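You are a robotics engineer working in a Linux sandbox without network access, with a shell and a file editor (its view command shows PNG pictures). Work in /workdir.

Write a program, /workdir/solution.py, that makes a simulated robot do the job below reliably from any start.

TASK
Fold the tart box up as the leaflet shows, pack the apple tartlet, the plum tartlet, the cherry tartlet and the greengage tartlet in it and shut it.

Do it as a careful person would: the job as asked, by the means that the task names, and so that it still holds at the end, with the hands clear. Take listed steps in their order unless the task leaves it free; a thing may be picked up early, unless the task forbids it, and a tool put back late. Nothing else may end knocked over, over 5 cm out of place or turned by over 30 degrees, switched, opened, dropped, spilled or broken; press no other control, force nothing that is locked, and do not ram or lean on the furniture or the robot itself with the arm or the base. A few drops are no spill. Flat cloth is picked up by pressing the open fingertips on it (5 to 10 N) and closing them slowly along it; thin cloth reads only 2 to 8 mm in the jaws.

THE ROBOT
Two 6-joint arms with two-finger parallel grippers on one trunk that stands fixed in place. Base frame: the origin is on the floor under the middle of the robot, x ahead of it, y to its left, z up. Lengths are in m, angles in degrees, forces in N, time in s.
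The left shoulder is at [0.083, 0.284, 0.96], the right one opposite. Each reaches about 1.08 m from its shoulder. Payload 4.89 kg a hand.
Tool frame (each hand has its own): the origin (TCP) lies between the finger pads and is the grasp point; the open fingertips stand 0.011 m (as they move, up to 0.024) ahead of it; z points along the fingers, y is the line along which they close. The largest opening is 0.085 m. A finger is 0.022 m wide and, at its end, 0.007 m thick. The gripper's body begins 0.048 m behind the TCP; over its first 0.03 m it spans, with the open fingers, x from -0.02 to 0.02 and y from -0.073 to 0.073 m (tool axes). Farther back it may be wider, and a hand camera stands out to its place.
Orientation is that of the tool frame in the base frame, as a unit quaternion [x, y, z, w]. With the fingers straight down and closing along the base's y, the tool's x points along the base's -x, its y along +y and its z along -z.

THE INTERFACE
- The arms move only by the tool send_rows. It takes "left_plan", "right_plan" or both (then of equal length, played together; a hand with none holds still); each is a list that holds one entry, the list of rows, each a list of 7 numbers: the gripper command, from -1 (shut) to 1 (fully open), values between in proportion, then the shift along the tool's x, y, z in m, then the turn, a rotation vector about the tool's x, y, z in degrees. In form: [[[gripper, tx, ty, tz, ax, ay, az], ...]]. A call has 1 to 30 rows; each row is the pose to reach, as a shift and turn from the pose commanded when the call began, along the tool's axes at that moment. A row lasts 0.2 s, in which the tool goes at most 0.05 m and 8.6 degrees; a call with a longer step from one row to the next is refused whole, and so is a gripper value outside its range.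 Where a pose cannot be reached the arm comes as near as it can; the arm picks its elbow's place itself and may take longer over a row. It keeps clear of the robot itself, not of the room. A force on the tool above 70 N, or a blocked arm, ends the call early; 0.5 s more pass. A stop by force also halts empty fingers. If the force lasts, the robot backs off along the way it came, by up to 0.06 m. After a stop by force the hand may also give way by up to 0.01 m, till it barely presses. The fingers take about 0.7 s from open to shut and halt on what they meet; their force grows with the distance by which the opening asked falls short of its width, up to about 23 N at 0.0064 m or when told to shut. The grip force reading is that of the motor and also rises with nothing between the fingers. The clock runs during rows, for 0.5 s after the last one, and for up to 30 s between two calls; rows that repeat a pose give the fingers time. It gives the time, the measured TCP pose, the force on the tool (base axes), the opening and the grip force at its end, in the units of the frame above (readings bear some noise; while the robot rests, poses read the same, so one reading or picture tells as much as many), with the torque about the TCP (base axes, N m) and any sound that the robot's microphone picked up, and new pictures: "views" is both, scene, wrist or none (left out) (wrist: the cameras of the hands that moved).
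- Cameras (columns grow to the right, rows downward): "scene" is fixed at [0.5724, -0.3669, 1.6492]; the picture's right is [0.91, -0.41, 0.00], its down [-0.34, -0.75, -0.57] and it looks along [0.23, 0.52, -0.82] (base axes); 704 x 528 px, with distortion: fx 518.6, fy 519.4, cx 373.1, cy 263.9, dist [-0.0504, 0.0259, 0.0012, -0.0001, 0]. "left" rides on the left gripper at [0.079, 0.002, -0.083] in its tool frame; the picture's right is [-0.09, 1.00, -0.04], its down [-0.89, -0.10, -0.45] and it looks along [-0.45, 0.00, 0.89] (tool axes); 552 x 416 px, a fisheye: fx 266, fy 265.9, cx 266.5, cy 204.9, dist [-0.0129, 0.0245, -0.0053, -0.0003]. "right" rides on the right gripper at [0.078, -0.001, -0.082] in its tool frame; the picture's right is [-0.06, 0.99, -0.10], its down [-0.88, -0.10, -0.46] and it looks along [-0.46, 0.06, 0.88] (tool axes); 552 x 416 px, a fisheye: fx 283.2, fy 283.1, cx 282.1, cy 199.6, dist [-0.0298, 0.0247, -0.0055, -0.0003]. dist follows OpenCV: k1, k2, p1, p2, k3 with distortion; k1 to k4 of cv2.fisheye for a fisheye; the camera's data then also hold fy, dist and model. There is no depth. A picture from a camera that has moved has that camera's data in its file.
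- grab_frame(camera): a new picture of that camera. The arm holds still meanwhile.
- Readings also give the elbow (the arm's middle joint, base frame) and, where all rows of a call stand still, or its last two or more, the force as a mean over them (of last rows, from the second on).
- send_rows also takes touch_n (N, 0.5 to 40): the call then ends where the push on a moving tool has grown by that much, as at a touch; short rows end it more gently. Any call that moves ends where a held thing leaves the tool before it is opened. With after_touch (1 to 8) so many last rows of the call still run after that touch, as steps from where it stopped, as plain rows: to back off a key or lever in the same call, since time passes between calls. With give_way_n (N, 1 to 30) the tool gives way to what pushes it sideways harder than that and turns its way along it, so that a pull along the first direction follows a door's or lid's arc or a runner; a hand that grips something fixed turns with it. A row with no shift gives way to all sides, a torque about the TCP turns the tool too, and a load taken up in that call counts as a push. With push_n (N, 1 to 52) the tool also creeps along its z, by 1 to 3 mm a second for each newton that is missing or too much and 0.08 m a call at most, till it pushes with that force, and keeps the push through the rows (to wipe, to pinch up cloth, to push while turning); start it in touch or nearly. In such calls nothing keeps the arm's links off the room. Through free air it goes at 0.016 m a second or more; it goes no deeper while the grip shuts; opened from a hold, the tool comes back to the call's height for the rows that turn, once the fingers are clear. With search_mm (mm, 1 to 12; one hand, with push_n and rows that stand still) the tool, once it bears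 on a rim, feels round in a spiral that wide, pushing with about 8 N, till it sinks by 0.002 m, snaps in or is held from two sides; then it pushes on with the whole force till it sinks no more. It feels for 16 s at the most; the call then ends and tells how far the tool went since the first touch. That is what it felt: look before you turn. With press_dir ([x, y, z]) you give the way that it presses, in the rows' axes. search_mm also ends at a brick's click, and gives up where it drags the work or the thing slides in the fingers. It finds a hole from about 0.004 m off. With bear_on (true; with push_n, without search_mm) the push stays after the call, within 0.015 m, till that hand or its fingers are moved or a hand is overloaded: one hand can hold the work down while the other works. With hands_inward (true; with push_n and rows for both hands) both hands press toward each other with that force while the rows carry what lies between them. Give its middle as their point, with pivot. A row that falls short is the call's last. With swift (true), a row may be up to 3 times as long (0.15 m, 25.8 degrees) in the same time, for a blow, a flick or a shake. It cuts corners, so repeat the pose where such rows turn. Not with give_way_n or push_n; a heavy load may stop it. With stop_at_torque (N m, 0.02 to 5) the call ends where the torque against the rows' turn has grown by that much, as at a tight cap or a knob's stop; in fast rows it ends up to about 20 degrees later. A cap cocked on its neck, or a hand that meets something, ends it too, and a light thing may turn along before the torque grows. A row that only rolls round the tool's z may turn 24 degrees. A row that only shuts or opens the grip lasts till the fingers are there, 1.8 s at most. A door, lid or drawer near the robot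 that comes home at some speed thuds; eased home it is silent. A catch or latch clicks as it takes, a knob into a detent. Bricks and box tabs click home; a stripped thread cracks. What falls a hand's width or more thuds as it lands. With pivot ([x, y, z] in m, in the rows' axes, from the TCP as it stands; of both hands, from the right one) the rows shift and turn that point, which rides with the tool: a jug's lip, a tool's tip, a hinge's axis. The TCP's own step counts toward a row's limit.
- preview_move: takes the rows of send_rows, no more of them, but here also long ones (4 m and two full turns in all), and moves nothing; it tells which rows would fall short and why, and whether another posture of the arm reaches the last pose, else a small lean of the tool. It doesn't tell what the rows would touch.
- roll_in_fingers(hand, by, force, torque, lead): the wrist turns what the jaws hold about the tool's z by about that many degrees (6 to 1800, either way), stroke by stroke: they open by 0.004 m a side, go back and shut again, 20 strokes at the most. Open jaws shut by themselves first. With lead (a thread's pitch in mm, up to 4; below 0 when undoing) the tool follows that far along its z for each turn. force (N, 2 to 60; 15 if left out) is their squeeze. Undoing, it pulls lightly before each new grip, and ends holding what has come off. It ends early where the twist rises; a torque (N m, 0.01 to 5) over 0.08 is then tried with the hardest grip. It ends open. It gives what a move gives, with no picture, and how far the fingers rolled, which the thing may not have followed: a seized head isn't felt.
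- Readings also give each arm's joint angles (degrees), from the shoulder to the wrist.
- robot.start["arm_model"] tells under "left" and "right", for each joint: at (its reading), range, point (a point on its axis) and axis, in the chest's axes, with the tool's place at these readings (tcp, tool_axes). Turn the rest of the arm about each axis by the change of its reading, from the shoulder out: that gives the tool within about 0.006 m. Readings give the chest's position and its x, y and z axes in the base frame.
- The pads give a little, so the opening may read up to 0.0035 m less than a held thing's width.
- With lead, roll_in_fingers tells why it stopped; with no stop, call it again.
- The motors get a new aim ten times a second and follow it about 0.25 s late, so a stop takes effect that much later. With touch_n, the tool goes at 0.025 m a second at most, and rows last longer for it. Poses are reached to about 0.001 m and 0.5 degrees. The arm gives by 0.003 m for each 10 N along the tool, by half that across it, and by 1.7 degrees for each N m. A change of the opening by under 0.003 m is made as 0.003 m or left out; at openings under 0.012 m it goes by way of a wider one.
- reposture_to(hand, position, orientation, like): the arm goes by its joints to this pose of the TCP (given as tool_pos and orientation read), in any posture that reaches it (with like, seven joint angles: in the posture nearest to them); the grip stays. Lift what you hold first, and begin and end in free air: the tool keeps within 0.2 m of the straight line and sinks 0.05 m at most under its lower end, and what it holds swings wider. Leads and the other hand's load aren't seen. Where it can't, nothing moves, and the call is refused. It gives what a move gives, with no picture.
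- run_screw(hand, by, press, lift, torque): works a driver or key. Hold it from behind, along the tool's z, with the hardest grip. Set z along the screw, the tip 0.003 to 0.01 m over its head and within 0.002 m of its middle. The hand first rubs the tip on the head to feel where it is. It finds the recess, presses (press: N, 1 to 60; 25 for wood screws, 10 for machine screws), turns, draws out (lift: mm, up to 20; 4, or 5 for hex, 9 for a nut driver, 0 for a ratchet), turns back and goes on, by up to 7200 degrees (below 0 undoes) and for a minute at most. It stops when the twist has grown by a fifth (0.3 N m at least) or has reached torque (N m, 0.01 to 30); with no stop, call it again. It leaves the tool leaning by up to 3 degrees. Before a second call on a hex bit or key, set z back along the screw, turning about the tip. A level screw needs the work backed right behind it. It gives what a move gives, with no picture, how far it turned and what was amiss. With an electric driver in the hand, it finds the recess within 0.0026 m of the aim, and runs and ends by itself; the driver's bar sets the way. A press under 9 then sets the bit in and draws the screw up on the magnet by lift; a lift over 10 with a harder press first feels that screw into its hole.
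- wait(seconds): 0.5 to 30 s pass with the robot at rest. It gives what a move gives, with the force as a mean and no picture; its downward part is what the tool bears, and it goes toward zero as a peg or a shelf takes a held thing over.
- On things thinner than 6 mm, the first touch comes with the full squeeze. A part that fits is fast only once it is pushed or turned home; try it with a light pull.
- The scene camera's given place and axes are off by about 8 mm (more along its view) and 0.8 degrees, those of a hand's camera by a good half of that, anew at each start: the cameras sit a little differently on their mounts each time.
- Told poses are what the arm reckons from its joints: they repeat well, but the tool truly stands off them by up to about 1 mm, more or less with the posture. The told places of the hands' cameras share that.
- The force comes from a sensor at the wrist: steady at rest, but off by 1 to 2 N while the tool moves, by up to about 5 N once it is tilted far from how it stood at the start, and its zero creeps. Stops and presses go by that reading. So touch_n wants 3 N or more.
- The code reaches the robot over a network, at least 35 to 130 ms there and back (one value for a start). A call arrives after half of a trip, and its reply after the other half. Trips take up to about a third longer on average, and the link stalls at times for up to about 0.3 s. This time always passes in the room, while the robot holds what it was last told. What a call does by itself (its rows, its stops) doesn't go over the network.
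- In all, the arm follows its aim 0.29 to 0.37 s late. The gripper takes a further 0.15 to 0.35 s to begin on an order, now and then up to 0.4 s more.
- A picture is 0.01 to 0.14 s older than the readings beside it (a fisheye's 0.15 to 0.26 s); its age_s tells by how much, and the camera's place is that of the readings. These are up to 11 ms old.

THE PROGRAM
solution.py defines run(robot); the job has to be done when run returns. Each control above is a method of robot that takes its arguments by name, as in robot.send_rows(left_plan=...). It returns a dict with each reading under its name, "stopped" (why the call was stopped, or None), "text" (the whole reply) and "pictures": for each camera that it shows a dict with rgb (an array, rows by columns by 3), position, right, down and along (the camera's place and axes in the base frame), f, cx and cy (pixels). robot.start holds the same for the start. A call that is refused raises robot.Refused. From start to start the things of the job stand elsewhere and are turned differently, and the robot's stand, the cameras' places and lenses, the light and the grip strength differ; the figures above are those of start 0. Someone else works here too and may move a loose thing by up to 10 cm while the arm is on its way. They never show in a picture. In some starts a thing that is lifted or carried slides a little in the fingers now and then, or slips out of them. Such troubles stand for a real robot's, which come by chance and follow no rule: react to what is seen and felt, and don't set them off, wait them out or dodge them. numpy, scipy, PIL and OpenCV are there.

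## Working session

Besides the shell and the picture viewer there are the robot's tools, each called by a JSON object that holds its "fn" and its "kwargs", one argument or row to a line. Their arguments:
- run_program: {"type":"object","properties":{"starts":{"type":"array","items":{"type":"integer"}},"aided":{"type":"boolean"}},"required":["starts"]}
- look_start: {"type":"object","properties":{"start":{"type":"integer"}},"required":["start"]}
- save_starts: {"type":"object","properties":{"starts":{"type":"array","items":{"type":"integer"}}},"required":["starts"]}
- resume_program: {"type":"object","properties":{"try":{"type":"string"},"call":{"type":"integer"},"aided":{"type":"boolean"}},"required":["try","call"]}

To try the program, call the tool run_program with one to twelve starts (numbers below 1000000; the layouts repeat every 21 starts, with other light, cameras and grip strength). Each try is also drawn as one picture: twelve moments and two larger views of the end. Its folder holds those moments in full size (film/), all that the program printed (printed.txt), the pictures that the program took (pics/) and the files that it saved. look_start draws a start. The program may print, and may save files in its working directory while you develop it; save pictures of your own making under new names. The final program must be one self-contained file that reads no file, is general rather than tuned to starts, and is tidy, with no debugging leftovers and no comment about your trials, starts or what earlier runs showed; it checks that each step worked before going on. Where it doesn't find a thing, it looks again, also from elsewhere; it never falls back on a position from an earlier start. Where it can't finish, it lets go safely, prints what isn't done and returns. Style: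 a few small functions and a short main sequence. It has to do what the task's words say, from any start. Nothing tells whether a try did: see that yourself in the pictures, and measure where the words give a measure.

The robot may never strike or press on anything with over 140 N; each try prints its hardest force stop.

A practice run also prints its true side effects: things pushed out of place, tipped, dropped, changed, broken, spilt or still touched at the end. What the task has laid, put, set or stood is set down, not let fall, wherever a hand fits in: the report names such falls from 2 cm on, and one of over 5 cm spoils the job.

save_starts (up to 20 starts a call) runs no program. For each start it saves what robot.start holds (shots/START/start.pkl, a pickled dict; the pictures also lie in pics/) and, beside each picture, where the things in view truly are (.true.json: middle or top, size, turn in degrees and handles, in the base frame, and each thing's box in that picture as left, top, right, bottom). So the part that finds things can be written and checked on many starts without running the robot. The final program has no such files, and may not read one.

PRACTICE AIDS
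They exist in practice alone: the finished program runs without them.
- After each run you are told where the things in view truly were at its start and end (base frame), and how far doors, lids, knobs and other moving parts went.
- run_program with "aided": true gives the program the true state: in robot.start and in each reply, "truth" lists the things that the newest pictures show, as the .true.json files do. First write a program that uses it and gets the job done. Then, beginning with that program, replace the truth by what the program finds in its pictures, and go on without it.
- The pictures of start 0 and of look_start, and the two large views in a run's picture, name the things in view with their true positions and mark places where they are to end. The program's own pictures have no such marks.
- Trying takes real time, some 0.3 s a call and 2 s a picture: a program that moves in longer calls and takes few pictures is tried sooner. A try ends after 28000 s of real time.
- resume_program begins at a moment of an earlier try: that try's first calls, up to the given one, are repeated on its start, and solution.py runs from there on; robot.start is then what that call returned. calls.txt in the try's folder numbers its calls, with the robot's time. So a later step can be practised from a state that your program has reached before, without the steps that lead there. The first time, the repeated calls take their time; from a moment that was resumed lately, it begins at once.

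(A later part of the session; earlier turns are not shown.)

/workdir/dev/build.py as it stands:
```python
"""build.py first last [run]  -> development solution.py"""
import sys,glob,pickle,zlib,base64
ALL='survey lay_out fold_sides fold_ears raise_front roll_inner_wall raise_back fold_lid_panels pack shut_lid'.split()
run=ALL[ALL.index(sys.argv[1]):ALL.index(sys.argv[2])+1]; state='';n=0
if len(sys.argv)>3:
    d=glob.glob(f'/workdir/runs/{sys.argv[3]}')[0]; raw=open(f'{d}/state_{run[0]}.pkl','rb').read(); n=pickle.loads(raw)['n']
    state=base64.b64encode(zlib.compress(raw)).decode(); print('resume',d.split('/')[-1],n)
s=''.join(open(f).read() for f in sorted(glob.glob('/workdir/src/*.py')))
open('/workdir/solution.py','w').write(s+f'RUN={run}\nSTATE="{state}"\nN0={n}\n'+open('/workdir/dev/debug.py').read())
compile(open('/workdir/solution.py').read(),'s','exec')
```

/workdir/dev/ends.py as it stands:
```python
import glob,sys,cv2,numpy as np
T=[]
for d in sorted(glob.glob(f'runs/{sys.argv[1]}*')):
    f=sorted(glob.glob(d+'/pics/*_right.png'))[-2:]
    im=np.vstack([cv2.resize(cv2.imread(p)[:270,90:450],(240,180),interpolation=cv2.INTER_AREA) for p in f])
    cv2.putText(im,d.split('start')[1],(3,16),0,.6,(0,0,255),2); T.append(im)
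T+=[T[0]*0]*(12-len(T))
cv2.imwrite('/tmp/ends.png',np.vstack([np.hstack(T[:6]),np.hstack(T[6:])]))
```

View /workdir/runs/105_start125/pics/123_right.png

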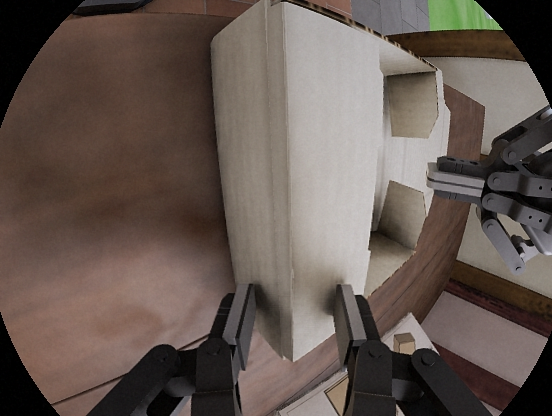

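```bash
cd /workdir && sed -n '/done fold_lid_panels/,/done pack/p' runs/105_start131/log.txt | grep -v " round " | cut -c1-200; python dev/build.py raise_front roll_inner_wall 105_start125
```

```text
#211 596s == done fold_lid_panels 
#212 600s locate [786.6 102.3 735. ] 6.3 moved [-0.8 -1.1] -0.1 share 0.95 
#213 605s grip [904.6 -39.3 754.2  96.    1.3 -11.9] [ 28.9 145.2  22.4 163. ]
#218 624s locate [786.6 102.2 735. ] 6.3 moved [ 0.  -0.1] 0.0 share 0.97 
#219 629s grip [ 956.3 -123.5  754.2   69.    -4.3  -11.2] [ 33.4 198.   24.6 119.7]
#220 638s rim [0. 0. 0.] 51.5
#230 651s force 47.5 0.36 8
#232 655s    > ['stopped in row 5 (right hand): the held thing left the tool; the commanded pose is now the measured one']
#240 664s force 46.0 0.33 8
#249 674s force 44.5 0.40 8
#255 688s locate [786.4 102.1 735. ] 6.4 moved [-0.2 -0. ] 0.0 share 0.98 
#256 692s grip [ 956.8 -123.6  754.2   69.    -4.3  -11.2] [ 32.7 198.   22.8 119.8]
#257 702s rim [0. 0. 0.] 50.5
#267 715s force 46.5 0.39 8
#275 725s force 45.0 0.57 7
#275 725s grip [750.7 133.5 745.2 138.    8.9  -8. ] [198.    5.   81.4 218.8]
#283 734s force 45.0 0.30 8
#284 740s carried r cmd [-32.   35.1  85. ] meas [-33.   33.9  85.5] F [ 0.5 -0.1 -0.1] w 45.199999999999996 grip 0.5 
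#292 753s force 45.0 0.36 8
#293 755s set r cmd [-32.   35.1   9.7] meas [-32.5  34.3  11.1] F [0.5 0.3 0.4] w 45.199999999999996 
#297 764s locate [786.3 102.  735. ] 6.4 moved [-0.1 -0.1] 0.0 share 0.98 
#298 769s grip [969.8 -66.  754.3  45.  -11.3 -11.3] [ 31.6 170.6  20.9  64.1]
#299 780s rim [0. 0. 0.] 51.0
#308 792s force 47.0 0.63 7
#308 792s grip [757.4  72.3 745.3 126.    9.4 -12.9] [ 24.8  -2.  235.7 205.4]
#316 800s force 47.0 0.31 8
#317 806s carried r cmd [-32.  -26.3  85. ] meas [-32.2 -27.3  85.3] F [ 0.3 -0.6  0. ] w 47.300000000000004 grip 0.6 
#325 819s force 47.0 0.50 8
#326 821s set r cmd [-32.  -26.3   9.8] meas [-31.3 -27.   10.8] F [0.  0.2 2.4] w 47.300000000000004 
#330 831s locate [785.1  99.8 735. ] 6.6 moved [-1.4 -2.1] 0.2 share 0.96 
#331 836s grip [957.5  21.5 754.6   6.  -23.9  -2.5] [ 44.2 103.8  41.6  24. ]
#333 848s rim [0. 0. 0.] 51.5
#343 861s force 47.5 0.61 8
#343 861s grip [873.  -56.9 754.6 120.   12.  -20.8] [183.4 173.6  27.6 218.5]
#351 870s force 47.5 0.40 8
#353 881s carried r cmd [  69.3 -165.8   32. ] meas [  68.9 -165.8   32.3] F [ 1.4  0.1 -0.6] w 47.6 grip 0.6 
#361 890s force 47.5 0.44 8
#362 892s set r cmd [  69.3 -165.8   19.1] meas [  69.2 -165.4   19.3] F [ 1.  -0.   0.9] w 47.6 
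#366 902s locate [785.   99.4 735. ] 6.7 moved [-0.1 -0.4] 0.0 share 0.96 
#367 906s grip [874.1 -58.1 754.2 132.    8.   -8.9] [157.5 136.5  20.8 235.7]
#368 914s rim [0. 0. 0.] 51.5
#374 923s force 47.5 1.00 4
#374 923s grip [812.9 137.9 745.2  48.   -8.   -8.9] [  9.2   2.6 132.2  37.8]
#382 932s force 47.5 0.40 8
#383 938s carried r cmd [32.1 35.  85. ] meas [32.2 34.7 85.1] F [-0.5  0.8 -0.3] w 47.6 grip 0.4 
#391 951s force 47.5 0.49 8
#392 953s set r cmd [32.1 35.   9.7] meas [33.2 35.4 11.3] F [-0.5  0.4  1.9] w 47.6 
#397 966s locate [785.   99.3 735. ] 6.7 moved [-0.1 -0.1] 0.0 share 0.95 
#398 970s grip [1027.7    2.8  755.7   36.   -32.4  -23.5] [198.  124.6  21.3  42.9]
#399 980s rim [0. 0. 0.] 51.5
#409 994s force 47.5 0.24 8
#414 1000s force 46.0 1.30 4
#414 1000s grip [872.8 -55.4 755.7 114.   16.3 -36.5] [198.  198.   29.2 214.4]
#418 1004s force 46.0 1.07 4
#419 1010s carried r cmd [  69.3 -163.9   32. ] meas [  69.  -162.8   32.1] F [ 2.2 -0.8 -1.1] w 44.699999999999996 grip 1.1 
#424 1016s force 46.0 0.94 5
#425 1018s set r cmd [  69.3 -163.9   20.1] meas [  69.4 -163.    20.8] F [ 1.3 -0.4  0.8] w 44.699999999999996 
#429 1028s locate [784.8  99.2 735. ] 6.6 moved [-0.2 -0.1] -0.0 share 0.96 
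#430 1032s grip [874.4 -56.3 754.2 129.    7.6  -9.3] [198.  139.5  28.8 229.6]
#431 1040s rim [-1.  0.  0.] 51.5
#439 1052s force 47.5 0.72 6
#439 1052s grip [820.   74.1 745.2 324.   -9.7   7.1] [  3.9   5.3 114.9 123.4]
#445 1058s force 47.5 0.67 6
#447 1070s carried r cmd [ 32.1 -29.   85. ] meas [ 31.7 -29.6  84.6] F [ 0.3  0.2 -0.9] w 47.6 grip 0.3 
#455 1082s force 47.5 0.52 8
#456 1084s set r cmd [ 32.1 -29.    9.7] meas [ 32.2 -29.    9.7] F [-0.7 -0.1  1. ] w 47.6 
#460 1091s locate [784.7  99.3 735. ] 6.7 moved [-0.1  0.1] 0.1 share 0.96 
#460 1091s == done pack 
resume 105_start125 79
```

```bash
cd /workdir && for d in runs/105*; do echo $d; grep -E " force | rim " $d/log.txt | awk '{ if ($3=="rim") printf "\n   D %s:", $NF; else printf " %s=%s(%s)", $4,$5,$6 }'; echo; done; python dev/ends.py 105
```

```text
runs/105_start100

   D 52.0: 48.0=1.53(3) 48.0=1.25(4) 48.0=1.22(4)
   D 52.5: 48.5=1.43(3) 48.5=0.87(6) 48.5=1.00(5)
   D 52.0: 48.0=1.83(3) 48.0=1.50(3) 48.0=1.70(3)
   D 52.5: 48.5=0.61(7) 48.5=0.64(7) 48.5=0.66(7)
   D 51.5: 47.5=1.02(4) 47.5=1.05(4) 47.5=1.02(4)
runs/105_start116

   D 50.5: 46.5=1.37(3) 46.5=1.03(4) 46.5=1.10(4)
   D 50.5: 46.5=2.05(2) 46.5=1.43(3) 46.5=1.23(4)
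   D 50.0: 46.0=1.73(3) 46.0=1.70(3) 46.0=1.73(3)
   D 50.0: 46.0=1.53(3) 46.0=1.12(4) 46.0=1.02(4)
   D 50.0: 46.0=0.96(5) 46.0=0.82(5) 46.0=0.92(5)
   D 50.5: 46.5=1.12(4) 46.5=0.92(5) 46.5=0.84(5)
runs/105_start124

   D 51.5: 47.5=0.92(5) 47.5=0.64(7) 47.5=0.88(5)
   D 52.0: 48.0=0.66(7) 48.0=0.39(8) 48.0=0.26(8)
   D 52.0: 48.0=0.88(5) 48.0=0.52(8) 48.0=0.48(8)
   D 51.5: 47.5=1.00(5) 47.5=0.96(5) 47.5=0.77(6)
runs/105_start125

runs/105_start126

   D 52.0: 48.0=1.00(4) 48.0=1.02(4) 48.0=0.92(5)
   D 52.0: 48.0=1.10(4) 48.0=0.92(5) 48.0=1.08(4)
   D 51.5: 47.5=0.90(5) 47.5=1.00(4) 47.5=0.84(5)
   D 52.5: 48.5=1.60(3) 48.5=1.00(4) 48.5=1.02(4)
runs/105_start127

   D 50.5: 46.5=0.73(6) 46.5=0.82(5) 46.5=0.67(7)
   D 50.5: 46.5=1.50(3) 46.5=0.86(5) 46.5=1.02(4)
   D 51.0: 47.0=0.67(7) 47.0=0.75(6) 47.0=0.73(6)
   D 51.0: 47.0=1.37(3) 47.0=0.60(7) 47.0=0.75(6)
runs/105_start128

   D 58.5: 54.5=1.05(4) 54.5=0.88(5) 54.5=0.70(6)
   D 58.5: 54.5=0.82(5) 54.5=0.68(6) 54.5=0.86(5)
   D 58.5: 54.5=0.84(5) 54.5=0.77(6) 54.5=0.06(8)
   D 58.5: 54.5=1.33(3) 54.5=1.07(4) 54.5=1.02(5)
   D 58.0: 54.0=1.02(5) 54.0=1.20(4) 54.0=1.10(5)
runs/105_start129

   D 53.0: 49.0=0.28(8) 47.5=2.25(2) 47.5=1.50(3) 47.5=1.70(3)
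   D 53.0: 49.0=0.69(7) 49.0=0.75(6) 49.0=0.49(8)
   D 53.0: 49.0=1.12(4) 49.0=1.33(4) 49.0=1.40(3)
   D 53.0: 49.0=1.16(5) 49.0=1.06(5) 49.0=1.05(4)
runs/105_start130

   D 50.0: 46.0=1.37(3) 46.0=1.53(3) 46.0=1.10(4)
   D 50.0: 46.0=1.80(3) 46.0=1.18(4) 46.0=1.23(4)
   D 50.0: 46.0=1.97(3) 46.0=1.35(4) 46.0=1.57(3)
   D 50.5: 46.5=0.73(6) 46.5=0.75(6) 46.5=0.72(6)
runs/105_start131

   D 51.5: 47.5=0.36(8) 46.0=0.33(8) 44.5=0.40(8)
   D 50.5: 46.5=0.39(8) 45.0=0.57(7) 45.0=0.30(8) 45.0=0.36(8)
   D 51.0: 47.0=0.63(7) 47.0=0.31(8) 47.0=0.50(8)
   D 51.5: 47.5=0.61(8) 47.5=0.40(8) 47.5=0.44(8)
   D 51.5: 47.5=1.00(4) 47.5=0.40(8) 47.5=0.49(8)
   D 51.5: 47.5=0.24(8) 46.0=1.30(4) 46.0=1.07(4) 46.0=0.94(5)
   D 51.5: 47.5=0.72(6) 47.5=0.67(6) 47.5=0.52(8)
runs/105_start143

   D 51.5: 47.5=1.23(4) 47.5=1.05(4) 47.5=1.07(4)
   D 52.0: 48.0=1.00(5) 48.0=0.75(6) 48.0=0.68(6)
   D 52.0: 48.0=0.59(7) 48.0=0.40(8) 48.0=0.73(6)
   D 51.5: 47.5=1.33(3) 47.5=0.82(5) 47.5=0.86(5)
runs/105_start88

   D 49.5: 45.5=0.16(8) 44.0=0.41(8) 42.5=0.80(5) 42.5=0.80(6) 42.5=1.00(4)
   D 50.0: 46.0=1.23(4) 46.0=1.20(4) 46.0=0.90(5)
   D 49.5: 45.5=0.84(5) 45.5=0.70(6) 45.5=0.72(6)
   D 50.0: 46.0=1.23(4) 46.0=0.96(5) 46.0=0.80(5)
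```

View /tmp/ends.png

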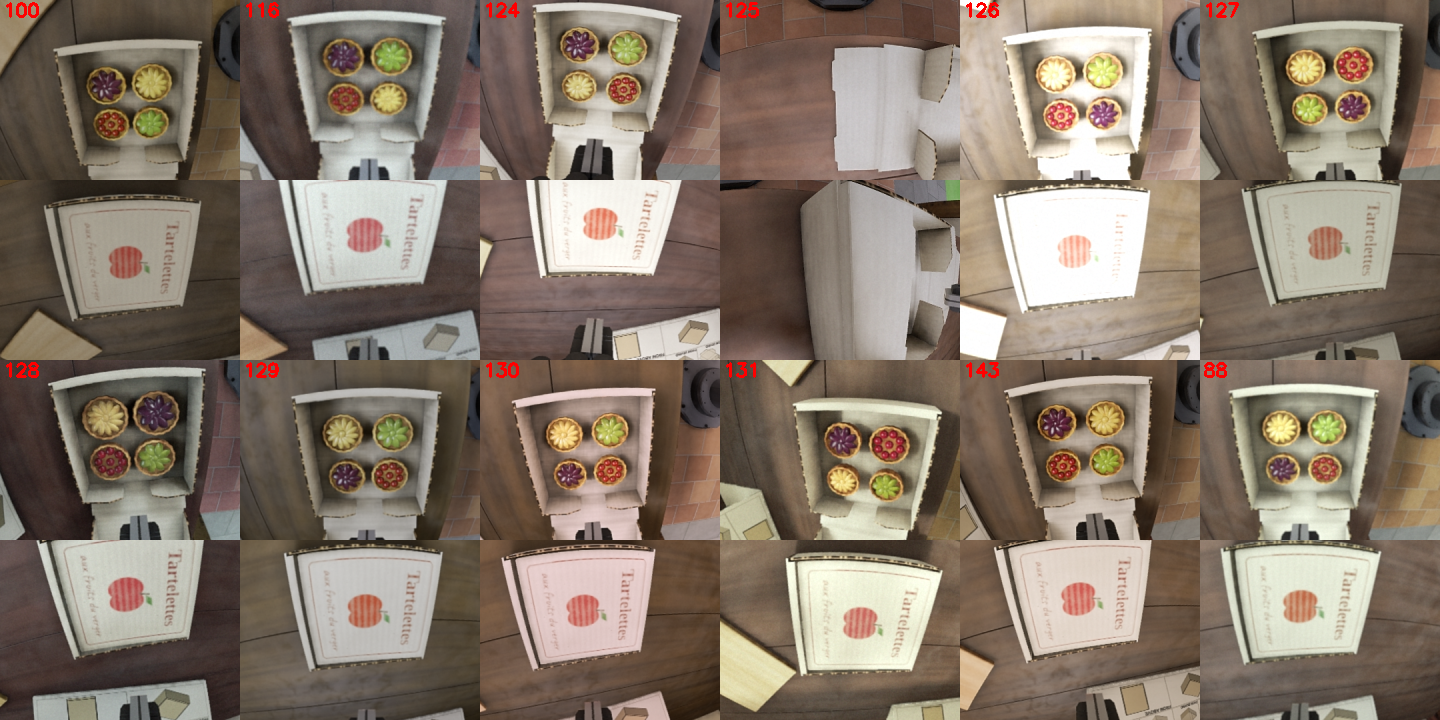

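{"fn": "resume_program", "kwargs": {
  "try": "105_start125",
  "call": 79
}}

```text
start 125: the program ran to its end; ended at 347 s after 44 calls; force stops 0; side effects: none; picture: runs/106_start125/film.png
truly, at the start (base frame, m): tart box middle [0.731, 0.065, 0.738], turned -4.0 degrees; apple tartlet middle [0.937, -0.122, 0.759], turned -64.0 degrees; tart box inside top [0.731, 0.067, 0.74], turned -4.0 degrees; plum tartlet middle [0.986, -0.196, 0.759], turned -150.0 degrees; cherry tartlet middle [0.833, -0.217, 0.759], turned 175.0 degrees; greengage tartlet middle [0.887, -0.286, 0.759], turned -118.0 degrees; tart box left back ear middle [0.634, 0.181, 0.738], turned to 0.0 degrees (shut 90.0, open 0.0); tart box left lid wing middle [0.651, 0.289, 0.738], turned to 0.0 degrees (shut 90.0, open 0.0); tart box back wall middle [0.738, 0.175, 0.738], turned to -0.0 degrees (shut 90.0, open 0.0); tart box lid middle [0.745, 0.279, 0.738], turned to 0.0 degrees (shut 90.0, open 0.0); tart box left side middle [0.627, 0.072, 0.738], turned to -0.0 degrees (shut 90.0, open 0.0); tart box right lid wing middle [0.839, 0.276, 0.738], turned to 0.0 degrees (shut 90.0, open 0.0); tart box right back ear middle [0.843, 0.167, 0.738], turned to 0.0 degrees (shut 90.0, open 0.0); tart box lid flap middle [0.752, 0.379, 0.738], turned to 0.0 degrees (shut 90.0, open 0.0); tart box right side middle [0.835, 0.058, 0.738], turned to -0.0 degrees (shut 90.0, open 0.0); pastry board middle [0.908, -0.204, 0.743], turned 130.0 degrees
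truly, at the end (base frame, m): tart box middle [0.67, 0.07, 0.739], turned -3.0 degrees; apple tartlet middle [0.937, -0.122, 0.759], turned -64.0 degrees; tart box inside top [0.67, 0.071, 0.74], turned -3.0 degrees; plum tartlet middle [0.986, -0.196, 0.759], turned -150.0 degrees; cherry tartlet middle [0.833, -0.217, 0.759], turned 175.0 degrees; greengage tartlet middle [0.887, -0.286, 0.759], turned -118.0 degrees; tart box wall top middle [0.666, -0.011, 0.79], turned to 90.1 degrees (shut 90.0, open 0.0); tart box left front ear middle [0.616, -0.009, 0.764], turned to 89.6 degrees (shut 90.0, open 0.0); tart box front wall middle [0.666, -0.015, 0.764], turned to 89.4 degrees (shut 90.0, open 0.0); tart box inner wall middle [0.666, -0.007, 0.764], turned to 89.1 degrees (shut 90.0, open 0.0); tart box left side middle [0.591, 0.074, 0.764], turned to 89.5 degrees (shut 90.0, open 0.0); tart box right front ear middle [0.716, -0.014, 0.764], turned to 89.6 degrees (shut 90.0, open 0.0); tart box right side middle [0.749, 0.066, 0.764], turned to 89.5 degrees (shut 90.0, open 0.0); tart box left back ear middle [0.624, 0.155, 0.764], turned to 85.3 degrees (shut 90.0, open 0.0); tart box right back ear middle [0.725, 0.15, 0.764], turned to 86.0 degrees (shut 90.0, open 0.0); tart box back wall middle [0.676, 0.179, 0.738], turned to -0.0 degrees (shut 90.0, open 0.0)
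truly, parts that move: tart box left back ear turns from 90 (shut) to 0 (open) degrees: 0 at the start, -42.7 to 146.3 on the way, 85.3 at the end; tart box left lid wing turns from 90 (shut) to 0 (open) degrees: 0 at the start, 0 to 0 on the way, 0 at the end; tart box back wall turns from 90 (shut) to 0 (open) degrees: -0 at the start, -0 to 0.4 on the way, -0 at the end; tart box lid turns from 90 (shut) to 0 (open) degrees: 0 at the start, -0.4 to 0 on the way, -0.4 at the end; tart box left side turns from 90 (shut) to 0 (open) degrees: -0 at the start, -0.1 to 150.3 on the way, 89.5 at the end; tart box right lid wing turns from 90 (shut) to 0 (open) degrees: 0 at the start, 0 to 0 on the way, 0 at the end; tart box right back ear turns from 90 (shut) to 0 (open) degrees: 0 at the start, -27.6 to 147.5 on the way, 86 at the end; tart box lid flap turns from 90 (shut) to 0 (open) degrees: 0 at the start, 0 to 0 on the way, 0 at the end
```

```bash
cd /workdir && grep -v "^#[0-9]* [0-9]*s $" runs/106_start125/log.txt | cut -c1-200; ls; ls dev shots 2>/dev/null | head -80; ls /tmp/*leaf* 2>/dev/null
```

```text
#80 259s locate [668.7  77.8 737.1] -2.8 moved [2.5 1.7] -0.2 share 1.0 
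#82 265s down r cmd [66.5 -0.8 -2.5] meas [66.7 -0.6 -0. ] F [ 0.8 -2.7  6.5] w 23.900000000000002 
#84 268s edge r cmd [55.2 -0.8 -2.5] meas [59.5 -0.   0.2] F [12.8 -1.2  7.4] w 23.900000000000002 
#85 272s lifted r cmd [52.6  0.8 13.5] meas [57.   1.3 13.3] F [11.4  0.8  1.3] w 23.900000000000002 
#86 276s raised r cmd [18.7  0.8 42. ] meas [20.1  1.7 42.8] F [ 3.1 -0.7  3.3] w 23.7 
#91 291s tipped r cmd [ 45.  -70.1  44.9] meas [ 45.3 -71.1  48.7] F [-2.4 -3.6 10.1] w 43.3 
#92 293s    > ['stopped in row 4 (right hand): the held thing left the tool; the commanded pose is now the measured one']
#96 303s kept l cmd [ -0.  -42.8  51.3] meas [ -0.7 -42.6  51.7] F [ 0.1 -0.7  1.7] w 0.0 
#96 303s == done raise_front 
#100 309s roll l cmd [  0.  -47.8  35.3] meas [ -0.3 -47.8  36. ] F [-0.2 -0.2  2.4] w 0.0 
#101 311s roll l cmd [  0.  -53.8  23.3] meas [  0.1 -53.8  24. ] F [-0.   0.7  2. ] w 0.0 
#102 313s roll l cmd [  0.  -62.8  14.3] meas [  0.2 -61.3  16.1] F [0.8 3.4 4.4] w 0.0 
#103 314s roll l cmd [ -0.  -70.8   9.3] meas [ -0.5 -69.7   9.9] F [1.2 3.7 2.4] w 0.0 
#104 316s roll l cmd [  0.  -78.8   5.3] meas [ -0.1 -76.6   6.4] F [1.4 7.  2.6] w 0.0 
#107 320s seated l cmd [ -0. -83.  -8.] meas [  1.2 -78.3   5.8] F [-3.9 12.9 31.8] w 0.0 
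#109 325s pinned l cmd [ -0.  -71.5  -8. ] meas [  2.  -70.    5.9] F [-1.   2.7 31.8] w 0.0 
#113 330s    > ['heard: click, click']
#114 332s latch r cmd [-48.  -79.   44.9] meas [-47.4 -77.2  54.3] F [-3.6  0.  20.4] w 0.0 
#117 336s latch r cmd [-48. -79.  35.] meas [-47.2 -77.   53.6] F [-8.1 -0.7 39.2] w 0.0 
#119 338s latch r cmd [-48.  -79.   27.6] meas [-47.4 -76.7  53.2] F [-11.8  -2.8  54.3] w 0.0 
#123 347s == done roll_inner_wall 
dev
pics
runs
shots
solution.py
src
start0
dev:
build.py
cam.py
debug.py
dia_data.py
e1.py
e10.py
e11.py
e12.py
e13.py
e14.py
e2.py
e3.py
e4.py
e5.py
e6.py
e7.py
e8.py
e9.py
ed.py
ends.py
exp
final.py
grips.py
last.py
layouts0.pkl
layouts21.pkl
lib0.py
o.sh
off.py
offline.py
out.sh
prim.py
prytest.py
s1.py
shots.py
sq.py
sum.sh
t1.py
t2.py
t3.py
t4.py
t5.py
t6.py
t7.py
t8.py
t9.py
util.py

shots:
0
1
10
11
116
12
13
14
15
16
17
18
19
2
20
21
22
23
24
25
26
27
28
29
3
30
31
32
33
34
/tmp/leaf.py
```

```bash
cd /workdir && cat /tmp/leaf.py; cat dev/final.py; cat dev/ends.py; ls -la /tmp/*.png | tail -30
```

```text
import glob,numpy as np,cv2
ref=cv2.imread('runs/080_start32/film/08_809s.png'); s=ref.shape[1]/266.7
quad=np.float32([[63-26.6,505-400],[104-26.6,458-400],[146-26.6,497-400],[106-26.6,549-400]])*s
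W,H=400,290
R=cv2.warpPerspective(ref,cv2.getPerspectiveTransform(quad,np.float32([[0,0],[W,0],[W,H],[0,H]])),(W,H),flags=cv2.INTER_CUBIC)
f=cv2.AffineFeature_create(cv2.SIFT_create(),3); g=cv2.SIFT_create(); k0,d0=f.detectAndCompute(R,None); out=[]
for d in sorted(glob.glob('runs/080_*')):
    best=(0,None)
    for p in sorted(glob.glob(d+'/film/*'))[::2]+sorted(glob.glob(d+'/film/*'))[-1:]:
        im=cv2.resize(cv2.imread(p),None,fx=2,fy=2,interpolation=cv2.INTER_CUBIC); k,e=g.detectAndCompute(im,None)
        m=[a for a,b in cv2.BFMatcher().knnMatch(d0,e,k=2) if a.distance<.8*b.distance]
        if len(m)<8: continue
        M,ok=cv2.findHomography(np.float32([k0[a.queryIdx].pt for a in m]),np.float32([k[a.trainIdx].pt for a in m]),cv2.USAC_MAGSAC,3)
        if M is None: continue
        n=len({a.trainIdx for a,o in zip(m,ok) if o})
        if n>best[0]: best=(n,cv2.warpPerspective(im,M,(W,H),flags=cv2.INTER_CUBIC|cv2.WARP_INVERSE_MAP))
    im=best[1] if best[0] else np.zeros_like(R); cv2.putText(im,d[-2:],(350,25),0,.8,(0,0,255),2); out.append(im)
cv2.imwrite('pics/a.png',np.vstack([np.hstack(out[i:i+4]) for i in(0,4,8)]))
import glob,re
s=''.join(open(f).read() for f in sorted(glob.glob('/workdir/src/*.py')))
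s=''.join(l for l in s.splitlines(True) if not l.strip().startswith('NOTE('))
s=re.sub(r'\n+(# -{20})',r'\n\n\n\1',s)
compile(s,'s','exec'); open('/workdir/solution.py','w').write(s); print(len(s.splitlines()),'lines; longest',max(map(len,s.splitlines())))
import glob,sys,cv2,numpy as np
T=[]
for d in sorted(glob.glob(f'runs/{sys.argv[1]}*')):
    f=sorted(glob.glob(d+'/pics/*_right.png'))[-2:]
    im=np.vstack([cv2.resize(cv2.imread(p)[:270,90:450],(240,180),interpolation=cv2.INTER_AREA) for p in f])
    cv2.putText(im,d.split('start')[1],(3,16),0,.6,(0,0,255),2); T.append(im)
T+=[T[0]*0]*(12-len(T))
cv2.imwrite('/tmp/ends.png',np.vstack([np.hstack(T[:6]),np.hstack(T[6:])]))
-rw-r--r-- 1 agent agent   39979 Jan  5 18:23 /tmp/a.png
-rw-r--r-- 1 agent agent 1665916 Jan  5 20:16 /tmp/ends.png
-rw-r--r-- 1 agent agent 2795792 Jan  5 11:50 /tmp/m88.png
-rw-r--r-- 1 agent agent 1545705 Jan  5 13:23 /tmp/t.png
```

```bash
cd /workdir && python dev/final.py && python -m pyflakes solution.py 2>&1 | head; grep -n -E "NOTE|open\(|pickle|print\(" solution.py; cp solution.py /tmp/final_107.py; rm -rf /tmp/src_107; cp -r src /tmp/src_107
```

```text
1282 lines; longest 120
python3.13: No module named pyflakes
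1255:        print(f"The {hand.side} hand could not draw back: {trouble}")
1278:            print(f"Stopped: {trouble}. Not done: {', '.join(name for _, name in STEPS[index:])}.")
1280:    print("The box is folded, packed and shut.")
1282:        print("Not done: a tartlet has turned over and lies upside down in it.")
```

{"fn": "run_program", "kwargs": {
  "starts": [132,133,134,135,136,137,138,139,140,141,142,144]
}}

```text
start 132: the program ran to its end; ended at 782 s after 292 calls; force stops 0; side effects: none; picture: runs/107_start132/film.png
truly, at the start (base frame, m): tart box middle [0.814, 0.111, 0.737], turned 0.0 degrees; apple tartlet middle [0.748, -0.185, 0.758], turned 106.0 degrees; tart box inside top [0.814, 0.112, 0.739], turned 0.0 degrees; plum tartlet middle [0.852, -0.194, 0.758], turned -134.0 degrees; cherry tartlet middle [0.84, -0.281, 0.758], turned 82.0 degrees; greengage tartlet middle [0.752, -0.28, 0.758], turned -70.0 degrees; tart box left side middle [0.709, 0.111, 0.737], turned to -0.0 degrees (shut 90.0, open 0.0); pastry board middle [0.805, -0.246, 0.741], turned 6.0 degrees; tart box left back ear middle [0.71, 0.22, 0.737], turned to 0.0 degrees (shut 90.0, open 0.0); tart box left front ear middle [0.708, 0.001, 0.737], turned to -0.0 degrees (shut 90.0, open 0.0); tart box left lid wing middle [0.721, 0.329, 0.737], turned to 0.0 degrees (shut 90.0, open 0.0); tart box back wall middle [0.814, 0.22, 0.737], turned to -0.0 degrees (shut 90.0, open 0.0); tart box front wall middle [0.813, 0.001, 0.737], turned to -0.0 degrees (shut 90.0, open 0.0); tart box inner wall middle [0.813, -0.057, 0.737], turned to -0.0 degrees (shut 90.0, open 0.0); tart box wall top middle [0.813, -0.028, 0.737], turned to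 -0.0 degrees (shut 90.0, open 0.0)
truly, at the end (base frame, m): tart box middle [0.788, 0.029, 0.737], turned 2.0 degrees; tart box inside top [0.788, 0.031, 0.739], turned 2.0 degrees; tart box lid middle [0.788, 0.037, 0.785], turned to 94.7 degrees (shut 90.0, open 0.0); tart box wall top middle [0.791, -0.052, 0.788], turned to 92.5 degrees (shut 90.0, open 0.0); tart box inner wall middle [0.791, -0.048, 0.763], turned to 86.7 degrees (shut 90.0, open 0.0); tart box lid flap middle [0.791, -0.043, 0.761], turned to 85.0 degrees (shut 90.0, open 0.0); tart box right lid wing middle [0.863, 0.037, 0.765], turned to 88.5 degrees (shut 90.0, open 0.0); tart box front wall middle [0.791, -0.055, 0.763], turned to 89.5 degrees (shut 90.0, open 0.0); tart box right side middle [0.867, 0.032, 0.763], turned to 89.7 degrees (shut 90.0, open 0.0); tart box left front ear middle [0.741, -0.053, 0.763], turned to 89.6 degrees (shut 90.0, open 0.0); tart box left lid wing middle [0.713, 0.031, 0.765], turned to 88.9 degrees (shut 90.0, open 0.0); tart box left side middle [0.709, 0.027, 0.763], turned to 89.7 degrees (shut 90.0, open 0.0); tart box right back ear middle [0.836, 0.112, 0.763], turned to 89.5 degrees (shut 90.0, open 0.0); tart box back wall middle [0.785, 0.115, 0.763], turned to 87.7 degrees (shut 90.0, open 0.0); tart box left back ear middle [0.735, 0.109, 0.763], turned to 89.5 degrees (shut 90.0, open 0.0); pastry board middle [0.805, -0.246, 0.741], turned 6.0 degrees
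truly, parts that move: tart box left side turns from 90 (shut) to 0 (open) degrees: -0 at the start, -0.2 to 148.5 on the way, 89.7 at the end; tart box left back ear turns from 90 (shut) to 0 (open) degrees: 0 at the start, -35.3 to 145.5 on the way, 89.5 at the end; tart box left front ear turns from 90 (shut) to 0 (open) degrees: -0 at the start, -35.4 to 143.6 on the way, 89.6 at the end; tart box left lid wing turns from 90 (shut) to 0 (open) degrees: 0 at the start, 0 to 151.8 on the way, 88.9 at the end; tart box back wall turns from 90 (shut) to 0 (open) degrees: -0 at the start, -0.1 to 90.5 on the way, 87.7 at the end; tart box front wall turns from 90 (shut) to 0 (open) degrees: -0 at the start, -0 to 90.5 on the way, 89.5 at the end; tart box inner wall turns from 90 (shut) to 0 (open) degrees: -0 at the start, -0 to 129.9 on the way, 86.7 at the end; tart box wall top turns from 90 (shut) to 0 (open) degrees: -0 at the start, -0 to 93.9 on the way, 92.5 at the end
The box is folded, packed and shut.

start 133: the program ran to its end; ended at 832 s after 306 calls; force stops 0; side effects: none; picture: runs/107_start133/film.png
truly, at the start (base frame, m): tart box middle [0.757, 0.135, 0.75], turned 30.0 degrees; apple tartlet middle [0.98, -0.234, 0.771], turned 63.0 degrees; tart box inside top [0.756, 0.137, 0.751], turned 30.0 degrees; plum tartlet middle [0.997, -0.338, 0.771], turned 178.0 degrees; cherry tartlet middle [0.879, -0.252, 0.771], turned 62.0 degrees; greengage tartlet middle [0.879, -0.333, 0.771], turned -138.0 degrees; tart box left lid wing middle [0.568, 0.278, 0.75], turned to 0.0 degrees (shut 90.0, open 0.0); tart box left back ear middle [0.612, 0.179, 0.75], turned to 0.0 degrees (shut 90.0, open 0.0); tart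 box lid middle [0.651, 0.322, 0.75], turned to -0.0 degrees (shut 90.0, open 0.0); tart box back wall middle [0.703, 0.231, 0.75], turned to -0.0 degrees (shut 90.0, open 0.0); tart box left side middle [0.666, 0.084, 0.75], turned to -0.0 degrees (shut 90.0, open 0.0); tart box lid flap middle [0.602, 0.408, 0.75], turned to 0.0 degrees (shut 90.0, open 0.0); tart box right lid wing middle [0.731, 0.371, 0.75], turned to 0.0 degrees (shut 90.0, open 0.0); tart box right back ear middle [0.794, 0.282, 0.75], turned to 0.0 degrees (shut 90.0, open 0.0); tart box left front ear middle [0.72, -0.012, 0.75], turned to -0.0 degrees (shut 90.0, open 0.0)
truly, at the end (base frame, m): tart box middle [0.729, 0.081, 0.75], turned 1.0 degrees; apple tartlet middle [0.761, 0.117, 0.762], turned 39.0 degrees; tart box inside top [0.729, 0.082, 0.751], turned 1.0 degrees; tart box lid middle [0.729, 0.086, 0.797], turned to 93.2 degrees (shut 90.0, open 0.0); tart box wall top middle [0.73, 0.0, 0.801], turned to 90.6 degrees (shut 90.0, open 0.0); tart box inner wall middle [0.73, 0.004, 0.775], turned to 88.6 degrees (shut 90.0, open 0.0); tart box right lid wing middle [0.804, 0.085, 0.777], turned to 88.4 degrees (shut 90.0, open 0.0); tart box lid flap middle [0.73, 0.007, 0.773], turned to 86.8 degrees (shut 90.0, open 0.0); tart box front wall middle [0.73, -0.004, 0.775], turned to 89.4 degrees (shut 90.0, open 0.0); tart box right side middle [0.808, 0.082, 0.775], turned to 89.5 degrees (shut 90.0, open 0.0); tart box left front ear middle [0.68, -0.001, 0.775], turned to 89.6 degrees (shut 90.0, open 0.0); tart box left lid wing middle [0.654, 0.083, 0.777], turned to 88.6 degrees (shut 90.0, open 0.0); tart box left side middle [0.649, 0.079, 0.775], turned to 89.5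 degrees (shut 90.0, open 0.0); tart box right back ear middle [0.778, 0.163, 0.775], turned to 89.5 degrees (shut 90.0, open 0.0); tart box back wall middle [0.727, 0.165, 0.775], turned to 89.2 degrees (shut 90.0, open 0.0); tart box left back ear middle [0.676, 0.161, 0.775], turned to 89.5 degrees (shut 90.0, open 0.0)
truly, parts that move: tart box left lid wing turns from 90 (shut) to 0 (open) degrees: 0 at the start, 0 to 151.5 on the way, 88.6 at the end; tart box left back ear turns from 90 (shut) to 0 (open) degrees: 0 at the start, -39.4 to 148.4 on the way, 89.5 at the end; tart box lid turns from 90 (shut) to 0 (open) degrees: -0 at the start, -0.5 to 93.2 on the way, 93.2 at the end; tart box back wall turns from 90 (shut) to 0 (open) degrees: -0 at the start, -0.1 to 90.5 on the way, 89.2 at the end; tart box left side turns from 90 (shut) to 0 (open) degrees: -0 at the start, -0.1 to 149.5 on the way, 89.5 at the end; tart box lid flap turns from 90 (shut) to 0 (open) degrees: 0 at the start, 0 to 116.5 on the way, 86.8 at the end; tart box right lid wing turns from 90 (shut) to 0 (open) degrees: 0 at the start, 0 to 150.8 on the way, 88.4 at the end; tart box right back ear turns from 90 (shut) to 0 (open) degrees: 0 at the start, -27.9 to 148.6 on the way, 89.5 at the end
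The box is folded, packed and shut.

start 134: the program ran to its end; ended at 840 s after 295 calls; force stops 0; side effects: none; picture: runs/107_start134/film.png
truly, at the start (base frame, m): tart box middle [0.815, 0.09, 0.734], turned 34.0 degrees; apple tartlet middle [0.9, -0.331, 0.755], turned -69.0 degrees; tart box inside top [0.814, 0.091, 0.736], turned 34.0 degrees; plum tartlet middle [0.881, -0.164, 0.755], turned -128.0 degrees; cherry tartlet middle [0.956, -0.212, 0.755], turned -158.0 degrees; greengage tartlet middle [0.835, -0.28, 0.755], turned -172.0 degrees; tart box left lid wing middle [0.616, 0.219, 0.734], turned to 0.0 degrees (shut 90.0, open 0.0); tart box left back ear middle [0.667, 0.123, 0.734], turned to 0.0 degrees (shut 90.0, open 0.0); tart box lid middle [0.696, 0.268, 0.734], turned to -0.0 degrees (shut 90.0, open 0.0); tart box back wall middle [0.754, 0.181, 0.734], turned to -0.0 degrees (shut 90.0, open 0.0); tart box lid flap middle [0.641, 0.351, 0.734], turned to 0.0 degrees (shut 90.0, open 0.0); tart box left side middle [0.727, 0.032, 0.734], turned to 0.0 degrees (shut 90.0, open 0.0); tart box right lid wing middle [0.773, 0.323, 0.734], turned to 0.0 degrees (shut 90.0, open 0.0); tart box right back ear middle [0.841, 0.239, 0.734], turned to 0.0 degrees (shut 90.0, open 0.0); tart box right side middle [0.902, 0.148, 0.734], turned to -0.0 degrees (shut 90.0, open 0.0); tart box left front ear middle [0.789, -0.06, 0.734], turned to -0.0 degrees (shut 90.0, open 0.0)
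truly, at the end (base frame, m): tart box middle [0.758, 0.057, 0.734], turned -5.0 degrees; tart box inside top [0.758, 0.058, 0.736], turned -5.0 degrees; plum tartlet middle [0.791, 0.088, 0.746], turned 106.0 degrees; tart box lid middle [0.758, 0.064, 0.782], turned to 94.7 degrees (shut 90.0, open 0.0); tart box wall top middle [0.751, -0.024, 0.785], turned to 92.5 degrees (shut 90.0, open 0.0); tart box inner wall middle [0.752, -0.02, 0.76], turned to 86.7 degrees (shut 90.0, open 0.0); tart box lid flap middle [0.752, -0.016, 0.758], turned to 85.0 degrees (shut 90.0, open 0.0); tart box right lid wing middle [0.833, 0.055, 0.762], turned to 88.0 degrees (shut 90.0, open 0.0); tart box front wall middle [0.751, -0.027, 0.76], turned to 89.5 degrees (shut 90.0, open 0.0); tart box right side middle [0.837, 0.05, 0.76], turned to 89.7 degrees (shut 90.0, open 0.0); tart box left front ear middle [0.702, -0.02, 0.76], turned to 89.6 degrees (shut 90.0, open 0.0); tart box left lid wing middle [0.684, 0.067, 0.762], turned to 88.8 degrees (shut 90.0, open 0.0); tart box left side middle [0.679, 0.063, 0.76], turned to 89.7 degrees (shut 90.0, open 0.0); tart box right back ear middle [0.815, 0.133, 0.76], turned to 89.5 degrees (shut 90.0, open 0.0); tart box back wall middle [0.765, 0.142, 0.76], turned to 87.7 degrees (shut 90.0, open 0.0); tart box left back ear middle [0.714, 0.141, 0.76], turned to 89.5 degrees (shut 90.0, open 0.0)
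truly, parts that move: tart box left lid wing turns from 90 (shut) to 0 (open) degrees: 0 at the start, 0 to 151.6 on the way, 88.8 at the end; tart box left back ear turns from 90 (shut) to 0 (open) degrees: 0 at the start, -31.5 to 145.2 on the way, 89.5 at the end; tart box lid turns from 90 (shut) to 0 (open) degrees: -0 at the start, -0.5 to 94.7 on the way, 94.7 at the end; tart box back wall turns from 90 (shut) to 0 (open) degrees: -0 at the start, -0.1 to 90.5 on the way, 87.7 at the end; tart box lid flap turns from 90 (shut) to 0 (open) degrees: 0 at the start, 0 to 117.3 on the way, 85 at the end; tart box left side turns from 90 (shut) to 0 (open) degrees: 0 at the start, 0 to 147.7 on the way, 89.7 at the end; tart box right lid wing turns from 90 (shut) to 0 (open) degrees: 0 at the start, 0 to 149.6 on the way, 88 at the end; tart box right back ear turns from 90 (shut) to 0 (open) degrees: 0 at the start, -25.5 to 146.8 on the way, 89.5 at the end
The box is folded, packed and shut.

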